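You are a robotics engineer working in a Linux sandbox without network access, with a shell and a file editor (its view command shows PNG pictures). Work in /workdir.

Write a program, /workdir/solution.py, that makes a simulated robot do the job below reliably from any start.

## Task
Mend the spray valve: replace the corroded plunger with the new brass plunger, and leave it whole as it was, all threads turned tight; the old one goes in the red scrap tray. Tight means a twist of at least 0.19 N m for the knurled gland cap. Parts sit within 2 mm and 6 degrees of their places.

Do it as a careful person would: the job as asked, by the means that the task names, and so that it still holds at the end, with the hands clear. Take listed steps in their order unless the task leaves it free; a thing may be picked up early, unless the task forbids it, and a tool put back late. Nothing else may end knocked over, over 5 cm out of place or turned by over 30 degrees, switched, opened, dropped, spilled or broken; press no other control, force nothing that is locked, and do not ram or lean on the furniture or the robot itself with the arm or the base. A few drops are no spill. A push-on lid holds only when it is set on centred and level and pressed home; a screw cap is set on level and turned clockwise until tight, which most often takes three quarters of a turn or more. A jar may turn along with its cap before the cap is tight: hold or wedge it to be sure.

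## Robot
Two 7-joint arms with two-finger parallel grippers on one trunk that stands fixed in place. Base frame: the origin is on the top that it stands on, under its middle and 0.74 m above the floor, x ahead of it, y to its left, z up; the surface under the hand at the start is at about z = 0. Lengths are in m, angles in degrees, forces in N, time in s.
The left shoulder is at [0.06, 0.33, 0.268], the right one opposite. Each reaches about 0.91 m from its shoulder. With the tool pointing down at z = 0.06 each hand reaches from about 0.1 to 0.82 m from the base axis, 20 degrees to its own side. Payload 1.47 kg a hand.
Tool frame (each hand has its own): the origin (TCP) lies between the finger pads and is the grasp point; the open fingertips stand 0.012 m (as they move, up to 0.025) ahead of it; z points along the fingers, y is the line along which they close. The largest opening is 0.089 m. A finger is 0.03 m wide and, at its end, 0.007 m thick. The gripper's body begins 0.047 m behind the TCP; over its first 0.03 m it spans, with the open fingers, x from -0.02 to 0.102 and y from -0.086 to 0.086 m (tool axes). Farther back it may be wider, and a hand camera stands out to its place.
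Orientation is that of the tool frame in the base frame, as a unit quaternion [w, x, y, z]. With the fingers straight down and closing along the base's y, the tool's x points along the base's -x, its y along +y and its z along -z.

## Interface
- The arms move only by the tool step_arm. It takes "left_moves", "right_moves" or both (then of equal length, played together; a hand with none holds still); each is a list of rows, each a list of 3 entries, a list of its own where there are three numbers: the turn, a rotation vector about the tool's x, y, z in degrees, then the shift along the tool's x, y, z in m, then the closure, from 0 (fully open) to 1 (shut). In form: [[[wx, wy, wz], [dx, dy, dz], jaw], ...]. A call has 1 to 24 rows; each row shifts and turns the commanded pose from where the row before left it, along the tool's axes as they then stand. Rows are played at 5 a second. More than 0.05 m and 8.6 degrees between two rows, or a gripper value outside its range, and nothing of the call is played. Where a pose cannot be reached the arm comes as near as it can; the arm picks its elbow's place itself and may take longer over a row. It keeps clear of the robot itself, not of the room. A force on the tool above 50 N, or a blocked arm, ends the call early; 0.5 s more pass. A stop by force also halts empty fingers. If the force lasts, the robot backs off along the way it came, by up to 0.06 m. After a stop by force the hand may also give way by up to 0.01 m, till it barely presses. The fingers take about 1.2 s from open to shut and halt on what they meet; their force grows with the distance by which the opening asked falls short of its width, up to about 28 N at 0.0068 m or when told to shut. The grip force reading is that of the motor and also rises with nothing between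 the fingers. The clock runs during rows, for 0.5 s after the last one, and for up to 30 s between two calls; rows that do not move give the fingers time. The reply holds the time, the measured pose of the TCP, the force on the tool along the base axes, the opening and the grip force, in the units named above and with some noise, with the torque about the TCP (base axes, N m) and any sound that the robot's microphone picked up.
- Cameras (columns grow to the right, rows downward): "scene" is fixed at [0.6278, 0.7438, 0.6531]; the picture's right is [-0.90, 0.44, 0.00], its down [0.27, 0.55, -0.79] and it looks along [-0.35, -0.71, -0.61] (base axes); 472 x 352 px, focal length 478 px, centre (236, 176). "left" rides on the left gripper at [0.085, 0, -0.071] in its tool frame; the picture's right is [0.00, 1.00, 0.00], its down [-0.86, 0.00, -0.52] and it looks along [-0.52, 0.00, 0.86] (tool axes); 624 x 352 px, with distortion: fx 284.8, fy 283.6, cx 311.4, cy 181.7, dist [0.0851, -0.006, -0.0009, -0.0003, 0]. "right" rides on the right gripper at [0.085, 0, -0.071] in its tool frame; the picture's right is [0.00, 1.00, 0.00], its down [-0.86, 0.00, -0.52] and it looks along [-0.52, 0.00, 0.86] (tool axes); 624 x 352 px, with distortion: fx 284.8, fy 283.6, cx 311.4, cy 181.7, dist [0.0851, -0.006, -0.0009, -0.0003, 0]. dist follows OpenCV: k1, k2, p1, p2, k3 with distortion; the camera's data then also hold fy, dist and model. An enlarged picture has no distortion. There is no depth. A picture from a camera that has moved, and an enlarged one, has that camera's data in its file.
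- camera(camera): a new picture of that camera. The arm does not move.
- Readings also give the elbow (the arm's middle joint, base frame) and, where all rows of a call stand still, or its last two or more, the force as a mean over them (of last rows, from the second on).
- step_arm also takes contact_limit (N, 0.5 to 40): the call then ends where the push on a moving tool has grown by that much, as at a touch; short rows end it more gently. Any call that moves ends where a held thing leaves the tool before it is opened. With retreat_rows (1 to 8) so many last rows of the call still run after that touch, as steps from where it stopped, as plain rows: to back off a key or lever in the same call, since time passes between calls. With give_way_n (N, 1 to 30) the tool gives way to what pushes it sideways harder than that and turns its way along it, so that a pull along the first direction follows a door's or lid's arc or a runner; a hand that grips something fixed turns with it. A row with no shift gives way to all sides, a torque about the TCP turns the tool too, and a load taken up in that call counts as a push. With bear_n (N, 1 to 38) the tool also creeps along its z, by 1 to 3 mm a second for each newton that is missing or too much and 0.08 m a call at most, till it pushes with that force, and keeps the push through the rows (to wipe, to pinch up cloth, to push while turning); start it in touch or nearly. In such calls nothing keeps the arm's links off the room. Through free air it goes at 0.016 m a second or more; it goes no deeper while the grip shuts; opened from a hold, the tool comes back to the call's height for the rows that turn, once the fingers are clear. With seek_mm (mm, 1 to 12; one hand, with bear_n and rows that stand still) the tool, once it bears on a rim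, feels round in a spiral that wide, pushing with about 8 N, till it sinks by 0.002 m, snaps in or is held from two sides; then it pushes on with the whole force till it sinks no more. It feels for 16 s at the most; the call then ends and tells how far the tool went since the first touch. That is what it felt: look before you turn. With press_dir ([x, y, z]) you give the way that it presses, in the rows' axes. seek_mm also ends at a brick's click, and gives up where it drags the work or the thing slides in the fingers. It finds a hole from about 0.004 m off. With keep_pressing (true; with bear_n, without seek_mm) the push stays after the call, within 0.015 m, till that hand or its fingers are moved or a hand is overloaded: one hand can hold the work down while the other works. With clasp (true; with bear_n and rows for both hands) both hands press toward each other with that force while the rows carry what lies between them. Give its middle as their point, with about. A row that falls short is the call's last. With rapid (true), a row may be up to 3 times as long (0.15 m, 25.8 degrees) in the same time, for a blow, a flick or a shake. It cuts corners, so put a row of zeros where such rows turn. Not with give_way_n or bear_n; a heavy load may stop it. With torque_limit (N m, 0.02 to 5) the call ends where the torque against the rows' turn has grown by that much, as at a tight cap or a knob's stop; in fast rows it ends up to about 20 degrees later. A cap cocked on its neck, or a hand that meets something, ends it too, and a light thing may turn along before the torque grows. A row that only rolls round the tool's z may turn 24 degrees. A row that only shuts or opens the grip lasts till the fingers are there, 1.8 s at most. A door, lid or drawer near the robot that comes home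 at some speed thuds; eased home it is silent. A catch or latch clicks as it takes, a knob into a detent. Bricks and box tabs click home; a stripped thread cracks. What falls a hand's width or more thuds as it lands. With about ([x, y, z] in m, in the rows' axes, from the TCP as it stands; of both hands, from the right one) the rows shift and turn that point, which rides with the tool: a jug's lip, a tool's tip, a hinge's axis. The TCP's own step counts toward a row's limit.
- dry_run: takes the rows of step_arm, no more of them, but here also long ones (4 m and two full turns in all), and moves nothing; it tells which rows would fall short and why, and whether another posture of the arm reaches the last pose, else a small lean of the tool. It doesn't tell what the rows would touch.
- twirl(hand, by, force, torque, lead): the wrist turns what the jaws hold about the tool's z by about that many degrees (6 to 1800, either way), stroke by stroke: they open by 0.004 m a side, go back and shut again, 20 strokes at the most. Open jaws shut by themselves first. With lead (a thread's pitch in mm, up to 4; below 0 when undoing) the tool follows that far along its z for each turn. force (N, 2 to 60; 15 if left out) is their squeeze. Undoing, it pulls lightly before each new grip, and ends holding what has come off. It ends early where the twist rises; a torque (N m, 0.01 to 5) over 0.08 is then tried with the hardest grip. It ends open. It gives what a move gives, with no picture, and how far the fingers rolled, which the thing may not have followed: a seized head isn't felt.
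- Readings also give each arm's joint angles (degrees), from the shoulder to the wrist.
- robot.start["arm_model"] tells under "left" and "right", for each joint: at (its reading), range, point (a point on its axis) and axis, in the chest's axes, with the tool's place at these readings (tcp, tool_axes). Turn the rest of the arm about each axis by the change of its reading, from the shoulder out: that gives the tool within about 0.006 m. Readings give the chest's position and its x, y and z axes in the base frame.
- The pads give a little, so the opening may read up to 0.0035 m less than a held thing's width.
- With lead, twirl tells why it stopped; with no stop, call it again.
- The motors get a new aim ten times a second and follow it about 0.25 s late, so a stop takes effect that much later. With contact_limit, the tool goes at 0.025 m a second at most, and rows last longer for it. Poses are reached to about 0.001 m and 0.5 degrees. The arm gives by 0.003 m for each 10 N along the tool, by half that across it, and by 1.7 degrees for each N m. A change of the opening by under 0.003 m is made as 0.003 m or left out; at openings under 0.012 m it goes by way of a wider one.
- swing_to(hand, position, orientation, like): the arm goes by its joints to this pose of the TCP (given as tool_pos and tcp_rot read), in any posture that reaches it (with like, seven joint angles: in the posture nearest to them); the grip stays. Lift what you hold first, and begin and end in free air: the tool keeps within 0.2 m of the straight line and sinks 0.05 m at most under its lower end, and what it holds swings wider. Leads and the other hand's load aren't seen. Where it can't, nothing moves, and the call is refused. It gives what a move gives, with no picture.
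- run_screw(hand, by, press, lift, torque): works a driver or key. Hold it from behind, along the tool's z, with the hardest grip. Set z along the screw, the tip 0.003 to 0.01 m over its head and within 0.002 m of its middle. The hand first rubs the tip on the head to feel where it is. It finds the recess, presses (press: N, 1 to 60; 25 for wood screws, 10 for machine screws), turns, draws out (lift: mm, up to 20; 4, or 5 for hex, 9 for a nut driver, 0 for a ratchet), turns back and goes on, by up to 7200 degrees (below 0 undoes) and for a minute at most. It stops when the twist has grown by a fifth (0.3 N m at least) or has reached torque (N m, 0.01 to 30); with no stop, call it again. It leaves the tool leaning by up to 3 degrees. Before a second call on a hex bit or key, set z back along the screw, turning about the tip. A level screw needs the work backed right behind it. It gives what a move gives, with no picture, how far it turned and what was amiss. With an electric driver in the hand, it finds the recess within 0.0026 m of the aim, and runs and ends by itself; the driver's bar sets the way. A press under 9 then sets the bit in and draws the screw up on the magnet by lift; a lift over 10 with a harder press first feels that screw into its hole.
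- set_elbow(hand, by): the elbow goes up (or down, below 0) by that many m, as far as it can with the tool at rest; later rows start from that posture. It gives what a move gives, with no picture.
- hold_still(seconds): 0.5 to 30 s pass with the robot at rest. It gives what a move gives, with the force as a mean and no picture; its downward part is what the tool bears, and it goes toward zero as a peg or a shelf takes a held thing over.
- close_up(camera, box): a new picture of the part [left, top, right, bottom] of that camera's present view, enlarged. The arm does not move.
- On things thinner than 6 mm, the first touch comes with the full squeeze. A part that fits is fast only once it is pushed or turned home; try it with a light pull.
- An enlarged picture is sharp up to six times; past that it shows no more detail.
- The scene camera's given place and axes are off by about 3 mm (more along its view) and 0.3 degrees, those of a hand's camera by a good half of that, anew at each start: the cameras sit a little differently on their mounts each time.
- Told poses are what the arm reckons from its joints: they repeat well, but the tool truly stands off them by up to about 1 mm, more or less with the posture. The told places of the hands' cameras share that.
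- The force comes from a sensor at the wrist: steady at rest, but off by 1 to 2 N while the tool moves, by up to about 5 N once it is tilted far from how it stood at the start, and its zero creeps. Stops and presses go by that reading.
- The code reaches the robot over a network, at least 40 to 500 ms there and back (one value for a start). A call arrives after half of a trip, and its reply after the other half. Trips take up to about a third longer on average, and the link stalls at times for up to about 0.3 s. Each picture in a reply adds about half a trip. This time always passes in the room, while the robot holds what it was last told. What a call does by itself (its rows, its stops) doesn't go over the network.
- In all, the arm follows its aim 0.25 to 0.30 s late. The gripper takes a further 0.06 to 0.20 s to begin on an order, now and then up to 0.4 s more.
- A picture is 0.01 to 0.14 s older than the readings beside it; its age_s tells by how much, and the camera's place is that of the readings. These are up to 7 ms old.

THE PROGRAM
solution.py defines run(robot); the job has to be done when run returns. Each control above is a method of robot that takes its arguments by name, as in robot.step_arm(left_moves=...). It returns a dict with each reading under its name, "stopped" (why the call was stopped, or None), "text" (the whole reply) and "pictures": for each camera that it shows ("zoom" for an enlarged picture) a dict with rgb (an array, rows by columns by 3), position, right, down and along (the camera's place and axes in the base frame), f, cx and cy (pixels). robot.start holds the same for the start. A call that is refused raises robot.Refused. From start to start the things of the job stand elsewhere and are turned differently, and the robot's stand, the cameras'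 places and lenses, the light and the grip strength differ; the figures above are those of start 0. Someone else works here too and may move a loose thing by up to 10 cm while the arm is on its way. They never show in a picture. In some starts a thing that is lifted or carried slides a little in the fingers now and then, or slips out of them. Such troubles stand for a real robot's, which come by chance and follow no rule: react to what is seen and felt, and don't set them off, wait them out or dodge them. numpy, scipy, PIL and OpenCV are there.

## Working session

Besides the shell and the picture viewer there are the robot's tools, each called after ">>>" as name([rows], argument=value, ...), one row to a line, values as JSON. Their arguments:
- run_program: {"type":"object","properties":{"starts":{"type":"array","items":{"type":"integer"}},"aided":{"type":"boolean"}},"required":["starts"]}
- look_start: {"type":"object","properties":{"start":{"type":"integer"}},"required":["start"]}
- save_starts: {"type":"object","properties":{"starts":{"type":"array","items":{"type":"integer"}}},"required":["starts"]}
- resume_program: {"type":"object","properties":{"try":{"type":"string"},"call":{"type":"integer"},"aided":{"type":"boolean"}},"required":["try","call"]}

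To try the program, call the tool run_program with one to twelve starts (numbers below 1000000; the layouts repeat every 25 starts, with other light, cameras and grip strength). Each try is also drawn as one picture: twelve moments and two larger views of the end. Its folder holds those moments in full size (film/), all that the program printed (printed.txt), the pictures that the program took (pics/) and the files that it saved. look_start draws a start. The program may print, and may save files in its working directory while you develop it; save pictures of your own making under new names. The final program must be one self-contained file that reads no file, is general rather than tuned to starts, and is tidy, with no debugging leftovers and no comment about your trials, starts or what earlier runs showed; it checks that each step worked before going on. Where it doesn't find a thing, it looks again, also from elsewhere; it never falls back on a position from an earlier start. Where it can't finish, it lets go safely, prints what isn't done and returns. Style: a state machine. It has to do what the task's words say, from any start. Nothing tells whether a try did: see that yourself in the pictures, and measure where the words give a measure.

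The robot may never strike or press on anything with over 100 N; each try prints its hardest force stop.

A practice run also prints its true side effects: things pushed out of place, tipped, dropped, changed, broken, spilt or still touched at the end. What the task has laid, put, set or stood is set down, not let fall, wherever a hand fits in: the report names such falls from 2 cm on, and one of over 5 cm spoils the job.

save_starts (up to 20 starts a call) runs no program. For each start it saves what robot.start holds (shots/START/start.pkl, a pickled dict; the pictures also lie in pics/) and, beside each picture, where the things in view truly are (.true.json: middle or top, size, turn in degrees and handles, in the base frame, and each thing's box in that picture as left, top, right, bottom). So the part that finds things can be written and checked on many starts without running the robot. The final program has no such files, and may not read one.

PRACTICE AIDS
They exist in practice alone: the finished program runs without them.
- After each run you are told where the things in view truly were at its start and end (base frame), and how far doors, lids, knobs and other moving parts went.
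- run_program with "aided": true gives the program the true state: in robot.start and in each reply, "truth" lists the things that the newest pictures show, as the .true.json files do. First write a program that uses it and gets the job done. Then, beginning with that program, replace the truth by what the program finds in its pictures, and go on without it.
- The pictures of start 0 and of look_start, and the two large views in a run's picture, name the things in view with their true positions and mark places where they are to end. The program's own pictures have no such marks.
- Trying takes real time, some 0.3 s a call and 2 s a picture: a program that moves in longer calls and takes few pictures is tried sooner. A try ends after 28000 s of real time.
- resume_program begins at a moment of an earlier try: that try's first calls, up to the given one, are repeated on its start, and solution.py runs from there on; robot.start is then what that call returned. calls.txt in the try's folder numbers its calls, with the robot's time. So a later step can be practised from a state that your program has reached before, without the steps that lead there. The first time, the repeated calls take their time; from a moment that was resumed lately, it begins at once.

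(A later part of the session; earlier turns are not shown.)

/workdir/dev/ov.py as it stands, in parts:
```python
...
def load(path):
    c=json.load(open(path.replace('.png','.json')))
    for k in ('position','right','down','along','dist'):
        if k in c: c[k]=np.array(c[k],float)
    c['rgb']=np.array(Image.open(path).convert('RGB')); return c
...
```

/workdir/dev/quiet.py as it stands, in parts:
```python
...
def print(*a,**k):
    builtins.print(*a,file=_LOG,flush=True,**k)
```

View /tmp/a.png

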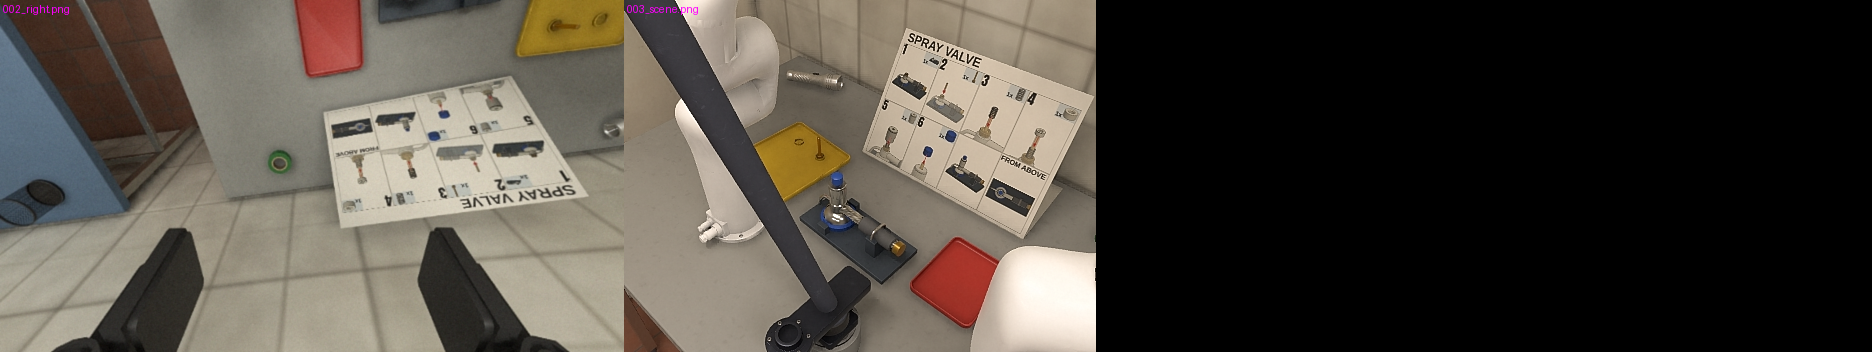

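```bash
cd /workdir && ls && ls dev runs && cat dev/xlib.py && cat dev/quiet.py && cat show.sh && cat mont.py && cat dev/ov.py
```

```text
dev
lst.py
mont.py
pics
runs
shots
show.sh
solution.py
start0
dev:
ov.py
quiet.py
start0.py
x1.py
x2.py
x3.py
x4.py
x5.py
x6.py
x7.py
xlib.py

runs:
003_start0
004_start0
005_start0
006_start0
007_start0
008_start0
009_start0
010_start0
011_start0
012_start21
import numpy as np, time
from scipy.spatial.transform import Rotation as Rot
np.set_printoptions(precision=4,suppress=True,linewidth=200)
def q_of(R):
    x,y,z,w=Rot.from_matrix(R).as_quat(); return [float(v) for v in (w,x,y,z)]
def R_of(q):
    return Rot.from_quat([q[1],q[2],q[3],q[0]]).as_matrix()
def Rdown(yaw,pitch=0):
    return Rot.from_euler('z',yaw,degrees=True).as_matrix()@np.diag([-1.,1,-1])@Rot.from_euler('y',pitch,degrees=True).as_matrix()
def project(c,p):
    d=np.asarray(p)-c['position']; z=d@c['along']; x=d@c['right']/z; y=d@c['down']/z
    if 'dist' in c:
        k1,k2,p1,p2,k3=c['dist']; r2=x*x+y*y; g=1+k1*r2+k2*r2*r2
        x,y=x*g+2*p1*x*y+p2*(r2+2*x*x), y*g+p1*(r2+2*y*y)+2*p2*x*y
    return np.array([c['cx']+c['f']*x,c['cy']+c.get('fy',c['f'])*y])
class H:
    def __init__(s,robot,name,jaw=0.0):
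        s.rb=robot; s.n=name; s.r=robot.start; s.jaw=jaw
    def upd(s,r,tag=''):
        s.r=r; n=s.n
        print(tag,'t',r['clock'],'p',r[n+'_tool_pos'],'F',r[n+'_force'],'T',r[n+'_torque'],'op',r[n+'_opening'],'gf',r[n+'_gripper_force'],'J',r[n+'_joint angles'],'STOP' if r['stopped'] else '',r['stopped'] or '')
        ex=[l for l in r['text'].split('\n') if not l.startswith(('left_','right_','chest','clock'))]
        if ex: print('     ',ex, list(r.get('pictures',{}).keys()))
        return r
    @property
    def p(s): return np.array(s.r[s.n+'_tool_pos'])
    @property
    def R(s): return R_of(s.r[s.n+'_tcp_rot'])
    def rows(s,rows,tag='rows',**k):
        return s.upd(s.rb.step_arm(**{s.n+'_moves':rows},**k),tag)
    def goto(s,p=None,R=None,jaw=None,step=0.03,still=0,n=None,**k):
        p0,R0=s.p,s.R
        p=p0 if p is None else np.asarray(p,float); R=R0 if R is None else R
        if jaw is not None: s.jaw=jaw
        rv=Rot.from_matrix(R0.T@R).as_rotvec()
        n=n or int(max(1,np.ceil(np.linalg.norm(p-p0)/step),np.ceil(np.degrees(np.linalg.norm(rv))/8)))
        rows=[];Rc=R0
        for i in range(n):
            rows.append([list(map(float,np.degrees(rv/n))),list(map(float,Rc.T@(p-p0)/n)),s.jaw]); Rc=Rc@Rot.from_rotvec(rv/n).as_matrix()
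        rows+=[[[0,0,0],[0,0,0],s.jaw]]*still
        for i in range(0,len(rows),24):
            r=s.rows(rows[i:i+24],'goto %s'%p,**k)
            if r['stopped']: break
        return r
    def dz(s,d,n=1,still=0,**k):
        return s.rows([[[0,0,0],[0,0,-d/n],s.jaw]]*n+[[[0,0,0],[0,0,0],s.jaw]]*still,'dz %g'%d,**k)
    def grip(s,jaw,still=2):
        s.jaw=jaw
        return s.rows([[[0,0,0],[0,0,0],jaw]]*(1+still),'grip %g'%jaw)
    def width(s,w,still=2): return s.grip(float(np.clip(1-w/0.089,0,1)),still)
    def swing(s,p,R,**k):
        return s.upd(s.rb.swing_to(hand=s.n,position=list(map(float,p)),orientation=q_of(R),**k),'swing')
    def cam(s):
        R=s.R
        return dict(position=s.p+R@[0.085,0,-0.071],right=R[:,1],down=R@[-0.8552,0,-0.5183],along=R@[-0.5183,0,0.8552],f=284.8,fy=283.6,cx=311.4,cy=181.7,dist=[0.0851,-0.006,-0.0009,-0.0003,0])
    def zoom(s,p,half,cam=None):
        c=s.cam() if cam is None else cam
        u=project(c,p); h=half/np.linalg.norm(np.asarray(p)-c['position'])*c['f']
        W=624 if cam is None else 472
        box=[max(0,u[0]-h),max(0,u[1]-h),min(W,u[0]+h),min(352,u[1]+h)]
        r=s.rb.close_up(camera=s.n if cam is None else 'scene',box=[int(round(b)) for b in box])
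        print('zoom',box,r['text'])
        return r
def truth(r):
    for t in r.get('truth',[]): print('   ',t)
class Kin:
    def __init__(s,start,hand):
        m=start['arm_model'][hand]
        s.at=np.array(m['at']); s.rng=np.array(m['range']); C=np.array(start['chest axes']).T; c=np.array(start['chest position'])
        s.pt=np.array(m['point'])@C.T+c; s.ax=np.array(m['axis'])@C.T; s.ax/=np.linalg.norm(s.ax,axis=1)[:,None]
        s.tcp=C@m['tcp']+c; s.R=C@np.array(m['tool_axes']).T
    def fk(s,q):
        R=np.eye(3);t=np.zeros(3);P=[];A=[]
        for i in range(7):
            P.append(R@s.pt[i]+t);A.append(R@s.ax[i])
            Ri=Rot.from_rotvec(s.ax[i]*np.radians(q[i]-s.at[i])).as_matrix()
            t=R@(s.pt[i]-Ri@s.pt[i])+t; R=R@Ri
        return R@s.tcp+t,R@s.R,np.array(P),np.array(A)
    def ik(s,p,R,j7=0):
        az=np.degrees(np.arctan2(p[1]-s.pt[0][1],p[0]-s.pt[0][0]))
        q=np.array([az*s.ax[0][2],0,0,60,0,60,0.])
        _,R0,_,A=s.fk(q)
        e=R0.T@R; q[6]=np.degrees(np.arctan2(e[1,0]-e[0,1],e[0,0]+e[1,1]))*np.sign(A[6]@R0[:,2])
        free=[0,1,3,4,5,6]
        for it in range(60):
            pp,RR,P,A=s.fk(q)
            e=np.r_[p-pp,0.3*Rot.from_matrix(R@RR.T).as_rotvec()]
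            if np.linalg.norm(e)<1e-5: break
            J=np.vstack([np.cross(A,pp-P).T,0.3*A.T])[:,free]
            d=np.degrees(np.linalg.solve(J.T@J+1e-4*np.eye(6),J.T@e)); d*=min(1,20/np.abs(d).max())
            q[free]+=d
        q[6]=(q[6]+180)%360-180
        return q,np.linalg.norm(e)
def sw(h,p,R):
    q,e=h.kin.ik(np.array(p,float),R); print('like',q.round(1),e)
    return h.swing(p,R,like=[float(v) for v in q])
class H2(H):
    """command tracking"""
    def sync(s): s.cp,s.cR=s.p,s.R
    def swing(s,p,R,**k):
        r=H.swing(s,p,R,**k); s.cp,s.cR=np.array(p,float),R; return r
    def goto(s,p=None,R=None,jaw=None,step=0.04,still=0,deg=8,**k):
        p0,R0=s.cp,s.cR
        p=p0 if p is None else np.asarray(p,float); R=R0 if R is None else R
        if jaw is not None: s.jaw=jaw
        rv=Rot.from_matrix(R0.T@R).as_rotvec()
        n=int(max(1,np.ceil(np.linalg.norm(p-p0)/step),np.ceil(np.degrees(np.linalg.norm(rv))/deg)))
        rows=[];Rc=R0
        for i in range(n):
            rows.append([list(map(float,np.degrees(rv/n))),list(map(float,Rc.T@(p-p0)/n)),s.jaw]); Rc=Rc@Rot.from_rotvec(rv/n).as_matrix()
        rows+=[[[0,0,0],[0,0,0],s.jaw]]*still
        s.cp,s.cR=p,R
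        for i in range(0,len(rows),24):
            r=s.rows(rows[i:i+24],'goto %s'%p,**k)
            if r['stopped']:
                if 'line' in r['stopped']:
                    d=p-p0; s.cp=p0+d*((s.p-p0)@d)/(d@d)
                else: s.sync()
                break
        print('   err mm',(s.p-s.cp)*1000,'deg',np.degrees(Rot.from_matrix(s.cR.T@s.R).as_rotvec()).round(2))
        return r
    def dz(s,d,n=1,still=0,**k): return s.goto(s.cp+[0,0,d],step=abs(d)/n+1e-6,still=still,**k)
    def roll(s,a,per,lead=0.0015,**k):
        n=int(np.ceil(abs(a)/per))
        r=s.rows([[[0,0,a/n],[0,0,lead*a/n/360],s.jaw]]*n,'roll %g'%a,**k)
        if r['stopped']: s.sync()
        else: s.cR=s.cR@Rot.from_euler('z',a,degrees=True).as_matrix(); s.cp=s.cp-[0,0,lead*a/360]
        for t in r.get('truth',[]):
            if 'knurled' in t['name']: print('      ',t['centre'],t['yaw'],t['tilt'])
        return r
import builtins
_LOG=open('log.txt','w')
def print(*a,**k):
    builtins.print(*a,file=_LOG,flush=True,**k)
#!/bin/bash
d=$(ls -d /workdir/runs/* | tail -1); [ -n "$1" ] && d=$(ls -d /workdir/runs/$1*)
cd $d; echo $d; grep -v "joints allow" log.txt | grep -v -E "^(left_|right_|chest|clock)|'name': '(clamped|valve scrap|spray valve|yellow|red scrap|insul|torch)" | sed 's/np.float64//g' | cut -c1-330; cd pics; python3 /workdir/mont.py /tmp/a.png 3 $(ls *.png | grep -v ^000)
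import sys
from PIL import Image, ImageDraw
out=sys.argv[1]; n=int(sys.argv[2]); fs=sys.argv[3:]
rot=out.endswith('r.png')
ims=[Image.open(f).convert('RGB') for f in fs]
if rot: ims=[i.rotate(180) for i in ims]
w=max(i.width for i in ims); h=max(i.height for i in ims)
M=Image.new('RGB',(w*n,h*((len(ims)+n-1)//n)))
for k,i in enumerate(ims):
    ImageDraw.Draw(i).text((3,3),'/'.join(fs[k].split('/')[-3::2]),fill=(255,0,255))
    M.paste(i,(w*(k%n),h*(k//n)))
M.save(out)
import json,numpy as np,cv2
from PIL import Image
def load(path):
    c=json.load(open(path.replace('.png','.json')))
    for k in ('position','right','down','along','dist'):
        if k in c: c[k]=np.array(c[k],float)
    c['rgb']=np.array(Image.open(path).convert('RGB')); return c
def proj(c,P):
    d=P-c['position']; z=d@c['along']; x=d@c['right']/z; y=d@c['down']/z
    return np.stack([c['cx']+c['f']*x,c['cy']+c.get('fy',c['f'])*y],-1)
def overlay(path,xy,circles,shift=(0,0),scale=2,crop=None):
    c=load(path); im=cv2.resize(c['rgb'],None,fx=scale,fy=scale,interpolation=cv2.INTER_CUBIC)
    a=np.radians(np.arange(0,360,6))
    for r,z in circles:
        P=np.stack([xy[0]+r/1000*np.cos(a),xy[1]+r/1000*np.sin(a),0*a+z/1000],-1)
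        for u in (proj(c,P)+shift)*scale: cv2.circle(im,(int(round(u[0])),int(round(u[1]))),1,(255,0,0),-1)
    if crop: im=im[crop[1]*scale:crop[3]*scale,crop[0]*scale:crop[2]*scale]
    return im
```

```bash
cd /workdir && cat dev/x7.py | head -120; cat shots/0/pics/*scene*.true.json | head -c 2500; ls shots/0 shots/0/pics
```

```text
def run(robot):
    L=H2(robot,'left'); L.sync(); L.kin=Kin(robot.start,'left')
    Rr=H2(robot,'right'); Rr.sync(); Rr.kin=Kin(robot.start,'right')
    b=np.array([0.06,-0.33,0]); d=Rr.p-b; az=np.arctan2(d[1],d[0])
    sw(Rr,b+[0.28*np.cos(az),0.28*np.sin(az),0.62],Rdown(np.degrees(az)-50))
    robot.camera(camera='right');robot.camera(camera='scene')
    L.r=Rr.r
    b=np.array([0.06,0.33,0])
    for rel in (180,90,-90,50):
        sw(L,b+[0.28,0,0.25],Rdown(rel))
        if rel==180: L.width(0.04,0)
        for z in (0.03,0.12,0.2):
            for r in (0.14,0.16,0.18,0.2,0.22,0.25):
                R=L.cR
                rows=[[[0,0,0],list(R.T@[r-0.28,0,0]),L.jaw],[[0,0,0],list(R.T@[0,0,z-0.25]),L.jaw]]
                t=robot.dry_run(left_moves=rows)['text']
                print(rel,z,r,L.kin.ik(b+[r,0,z],R)[0].round(),t.replace('\n',' | ')[:230])
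{"time_s": 0.0, "things": [{"name": "clamped spray head", "centre": [0.351, 0.125, 0.041], "size": [0.23, 0.104, 0.082], "yaw": -143.0, "tilt": 0, "foot_top_z": [0.0, 0.082], "box": [167, 168, 271, 276]}, {"name": "new brass plunger", "centre": [0.554, 0.271, 0.035], "size": [0.016, 0.016, 0.062], "yaw": -125.0, "tilt": 0, "foot_top_z": [0.004, 0.066], "box": [138, 297, 150, 326]}, {"name": "blue push cap", "centre": [0.391, 0.155, 0.129], "size": [0.022, 0.022, 0.018], "yaw": -143.0, "tilt": 0, "foot_top_z": [0.12, 0.138], "box": [201, 185, 214, 199]}, {"name": "knurled gland cap", "centre": [0.391, 0.155, 0.094], "size": [0.036, 0.036, 0.044], "yaw": -143.0, "tilt": 0, "foot_top_z": [0.072, 0.116], "box": [198, 193, 219, 222]}, {"name": "valve scrap", "top": [0.17, -0.028, 0.004], "size": [0.124, 0.154], "yaw": -135.0}, {"name": "spray valve leaflet", "centre": [0.572, 0.012, 0.133], "size": [0.42, 0.193, 0.265], "yaw": -136.0, "tilt": 0, "foot_top_z": [0.0, 0.265], "box": [0, 53, 186, 327]}, {"name": "red scrap tray", "centre": [0.17, -0.028, 0.007], "size": [0.13, 0.16, 0.014], "yaw": -135.0, "tilt": 0, "foot_top_z": [0.0, 0.014], "box": [225, 138, 305, 184]}]}shots/0:
pics
start.pkl

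shots/0/pics:
000_left.json
000_left.png
000_left.true.json
000_right.json
000_right.png
000_right.true.json
000_scene.json
000_scene.png
000_scene.true.json
```

```bash
cd /workdir && python3 mont.py /tmp/a.png 3 $(for s in 0 1 2 3 4 5; do echo shots/$s/pics/000_scene.png shots/$s/pics/000_left.png shots/$s/pics/000_right.png; done) && python3 - <<'E'
import json,glob,pickle,numpy as np
for s in range(25):
    T={}
    for f in glob.glob(f'shots/{s}/pics/*.true.json'):
        for t in json.load(open(f))['things']: T[t['name']]=t
    st=pickle.load(open(f'shots/{s}/start.pkl','rb'))
    g=lambda n:(T[n]['centre'][:2],T[n]['yaw']) if n in T else None
    print(s,'cap',g('blue push cap'),'Y',g('yellow parts tray'),'R',g('red scrap tray'),'P',g('new brass plunger')[0] if g('new brass plunger') else None,'L',g('spray valve leaflet'),np.round(st['left_tool_pos'],2),np.round(st['right_tool_pos'],2))
E
```

```text
0 cap ([0.391, 0.155], -143.0) Y None R ([0.17, -0.028], -135.0) P [0.554, 0.271] L ([0.572, 0.012], -136.0) [0.31 0.24 0.4 ] [0.39 0.01 0.38]
1 cap ([0.392, 0.138], -149.0) Y ([0.501, 0.367], -123.0) R ([0.17, -0.028], -135.0) P [0.534, 0.298] L ([0.534, -0.007], -136.0) [0.4  0.39 0.35] [ 0.39 -0.04  0.33]
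2 cap ([0.327, 0.162], -170.0) Y ([0.503, 0.355], -167.0) R ([0.17, -0.028], -135.0) P [0.479, 0.282] L ([0.548, -0.012], -134.0) [0.4  0.45 0.35] [0.39 0.04 0.32]
3 cap ([0.379, 0.125], -175.0) Y ([0.465, 0.381], -140.0) R None P [0.476, 0.306] L ([0.592, 0.032], -135.0) [0.36 0.35 0.33] [ 0.46 -0.06  0.36]
4 cap ([0.412, -0.085], -99.0) Y ([0.36, 0.138], -101.0) R ([0.34, -0.35], -90.0) P [0.416, 0.086] L ([0.605, -0.079], -90.0) [0.32 0.03 0.4 ] [ 0.39 -0.44  0.31]
5 cap ([0.362, 0.153], -106.0) Y ([0.495, 0.304], -133.0) R ([0.17, -0.028], -135.0) P [0.515, 0.231] L ([0.55, -0.009], -136.0) [0.46 0.42 0.4 ] [0.46 0.01 0.32]
6 cap ([0.361, 0.157], -124.0) Y ([0.477, 0.37], -115.0) R ([0.17, -0.028], -135.0) P [0.52, 0.307] L ([0.53, -0.004], -138.0) [0.38 0.32 0.35] [ 0.46 -0.02  0.34]
7 cap ([0.416, -0.12], -93.0) Y ([0.371, 0.121], -84.0) R ([0.34, -0.4], -90.0) P [0.44, 0.089] L ([0.609, -0.15], -90.0) [ 0.39 -0.02  0.38] [ 0.42 -0.4   0.33]
8 cap ([0.343, 0.183], -144.0) Y ([0.462, 0.376], -130.0) R ([0.17, -0.028], -135.0) P [0.487, 0.303] L ([0.57, 0.039], -127.0) [0.42 0.4  0.4 ] [0.39 0.04 0.35]
9 cap ([0.336, 0.177], -121.0) Y ([0.478, 0.371], -119.0) R None P [0.516, 0.304] L ([0.558, 0.067], -130.0) [0.33 0.4  0.41] [ 0.39 -0.02  0.41]
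10 cap ([0.383, 0.145], -128.0) Y ([0.496, 0.364], -138.0) R ([0.17, -0.028], -135.0) P [0.509, 0.289] L ([0.589, 0.055], -130.0) [0.38 0.27 0.32] [ 0.39 -0.04  0.31]
11 cap ([0.29, -0.19], -91.0) Y ([0.207, 0.053], -115.0) R ([0.29, -0.45], -90.0) P [0.249, -0.011] L ([0.525, -0.189], -93.0) [ 0.39 -0.03  0.33] [ 0.36 -0.53  0.32]
12 cap ([0.251, -0.141], -60.0) Y ([0.353, 0.107], -74.0) R ([0.34, -0.4], -90.0) P [0.426, 0.087] L None [ 0.32 -0.02  0.42] [ 0.39 -0.51  0.32]
13 cap ([0.373, 0.088], 161.0) Y ([0.478, 0.343], -131.0) R ([0.17, -0.028], -135.0) P [0.501, 0.27] L ([0.542, -0.021], -135.0) [0.33 0.21 0.4 ] [ 0.39 -0.04  0.34]
14 cap ([0.207, 0.155], -117.0) Y ([0.384, 0.269], -136.0) R None P [0.4, 0.195] L ([0.502, 0.009], -142.0) [0.43 0.48 0.31] [0.46 0.03 0.31]
15 cap ([0.268, 0.223], -125.0) Y ([0.274, 0.468], -85.0) R ([0.29, -0.05], -90.0) P [0.342, 0.433] L ([0.535, 0.182], -85.0) [0.35 0.46 0.4 ] [0.32 0.05 0.37]
16 cap ([0.295, -0.139], -59.0) Y ([0.366, 0.125], -81.0) R ([0.34, -0.4], -90.0) P [0.436, 0.096] L ([0.609, -0.15], -90.0) [ 0.46 -0.01  0.36] [ 0.37 -0.4   0.38]
17 cap ([0.403, -0.166], -147.0) Y ([0.366, 0.074], -84.0) R ([0.34, -0.4], -90.0) P [0.435, 0.041] L ([0.609, -0.15], -90.0) [ 0.39 -0.    0.42] [ 0.41 -0.49  0.41]
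18 cap ([0.403, 0.125], -134.0) Y ([0.479, 0.368], -118.0) R None P [0.518, 0.302] L ([0.566, 0.025], -137.0) [0.41 0.37 0.31] [ 0.46 -0.08  0.39]
19 cap ([0.398, 0.138], -152.0) Y ([0.479, 0.359], -141.0) R None P [0.489, 0.283] L ([0.572, 0.023], -136.0) [0.34 0.31 0.38] [ 0.51 -0.01  0.32]
20 cap ([0.378, -0.193], -78.0) Y ([0.345, 0.04], -84.0) R ([0.34, -0.45], -90.0) P [0.414, 0.008] L ([0.584, -0.235], -90.0) [ 0.46 -0.02  0.36] [ 0.31 -0.43  0.4 ]
21 cap ([0.193, 0.166], -92.0) Y None R ([0.24, -0.1], -90.0) P [0.311, 0.342] L ([0.496, 0.076], -89.0) [0.19 0.71 0.37] [0.46 0.02 0.35]
22 cap ([0.354, -0.14], -63.0) Y ([0.366, 0.121], -98.0) R ([0.34, -0.4], -90.0) P [0.425, 0.072] L ([0.609, -0.15], -90.0) [ 0.32 -0.03  0.39] [ 0.37 -0.49  0.37]
23 cap ([0.371, 0.155], -139.0) Y ([0.498, 0.366], -144.0) R None P [0.504, 0.29] L ([0.53, 0.006], -145.0) [0.42 0.41 0.39] [0.46 0.   0.35]
24 cap ([0.233, -0.088], -70.0) Y ([0.364, 0.145], -79.0) R ([0.34, -0.35], -90.0) P [0.435, 0.118] L ([0.609, -0.1], -90.0) [ 0.39 -0.02  0.4 ] [ 0.35 -0.53  0.32]
```

View /tmp/a.png

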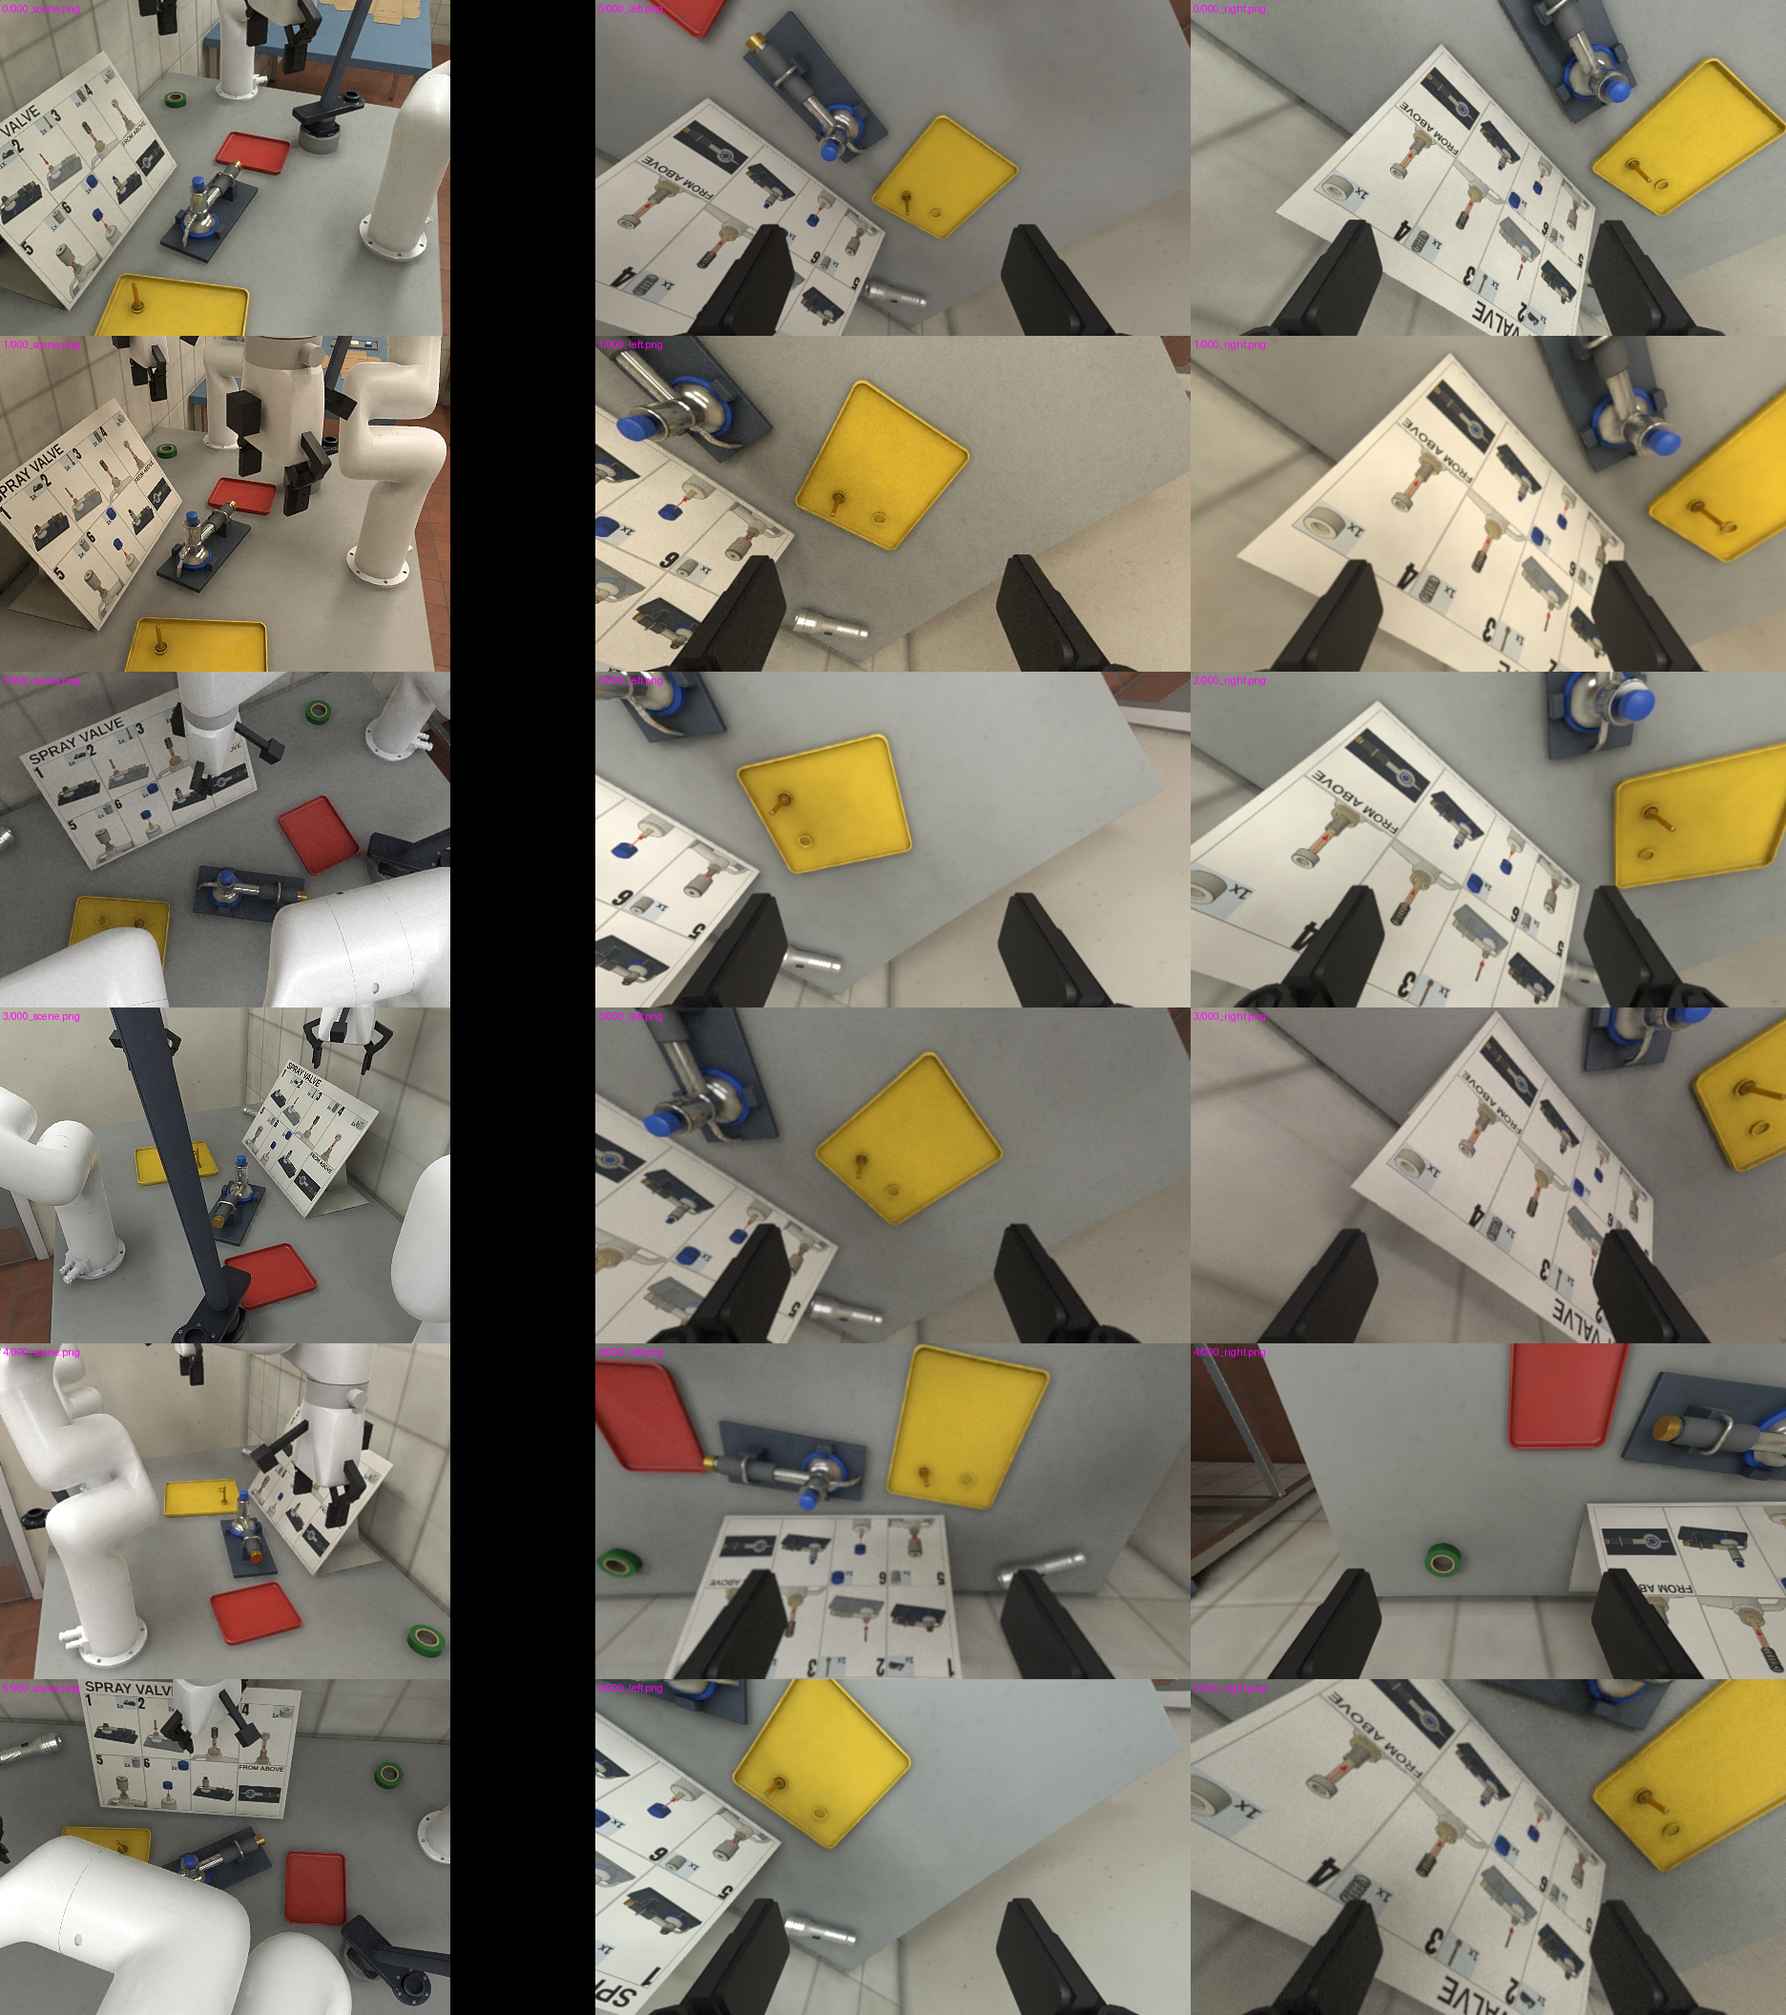

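```bash
cd /workdir && ls runs/004_start0/pics/*.png runs/006_start0/pics/*.png runs/008_start0/pics/*.png runs/009_start0/pics/*.png runs/011_start0/pics/*.png | xargs -n1 | sed 's#runs/##; s#_start0/pics##' | tr '\n' ' '; python3 mont.py /tmp/a.png 3 $(ls runs/008_start0/pics/*.png | grep -v /000_ | head -15)
```

```text
004/000_left.png 004/000_right.png 004/000_scene.png 004/002_left.png 004/003_zoom.png 004/006_left.png 004/007_zoom.png 004/011_left.png 004/012_zoom.png 004/016_zoom.png 004/018_zoom.png 004/019_zoom.png 004/031_left.png 004/032_zoom.png 004/033_zoom.png 004/034_zoom.png 006/058_zoom.png 006/061_zoom.png 006/064_zoom.png 006/067_zoom.png 006/070_zoom.png 006/073_zoom.png 006/076_zoom.png 006/079_zoom.png 006/081_left.png 006/082_zoom.png 006/083_zoom.png 008/086_zoom.png 008/089_zoom.png 008/097_zoom.png 008/102_zoom.png 008/104_zoom.png 008/105_zoom.png 008/110_zoom.png 008/117_zoom.png 008/123_zoom.png 008/125_zoom.png 008/126_zoom.png 008/130_zoom.png 008/138_zoom.png 008/142_zoom.png 008/145_zoom.png 008/146_zoom.png 008/147_left.png 009/148_left.png 009/156_zoom.png 009/171_zoom.png 009/174_zoom.png 009/177_zoom.png 009/192_zoom.png 009/195_zoom.png 009/198_zoom.png 009/213_zoom.png 009/216_zoom.png 009/220_zoom.png 009/234_zoom.png 009/238_zoom.png 011/149_left.png 011/194_zoom.png 011/201_zoom.png 
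```

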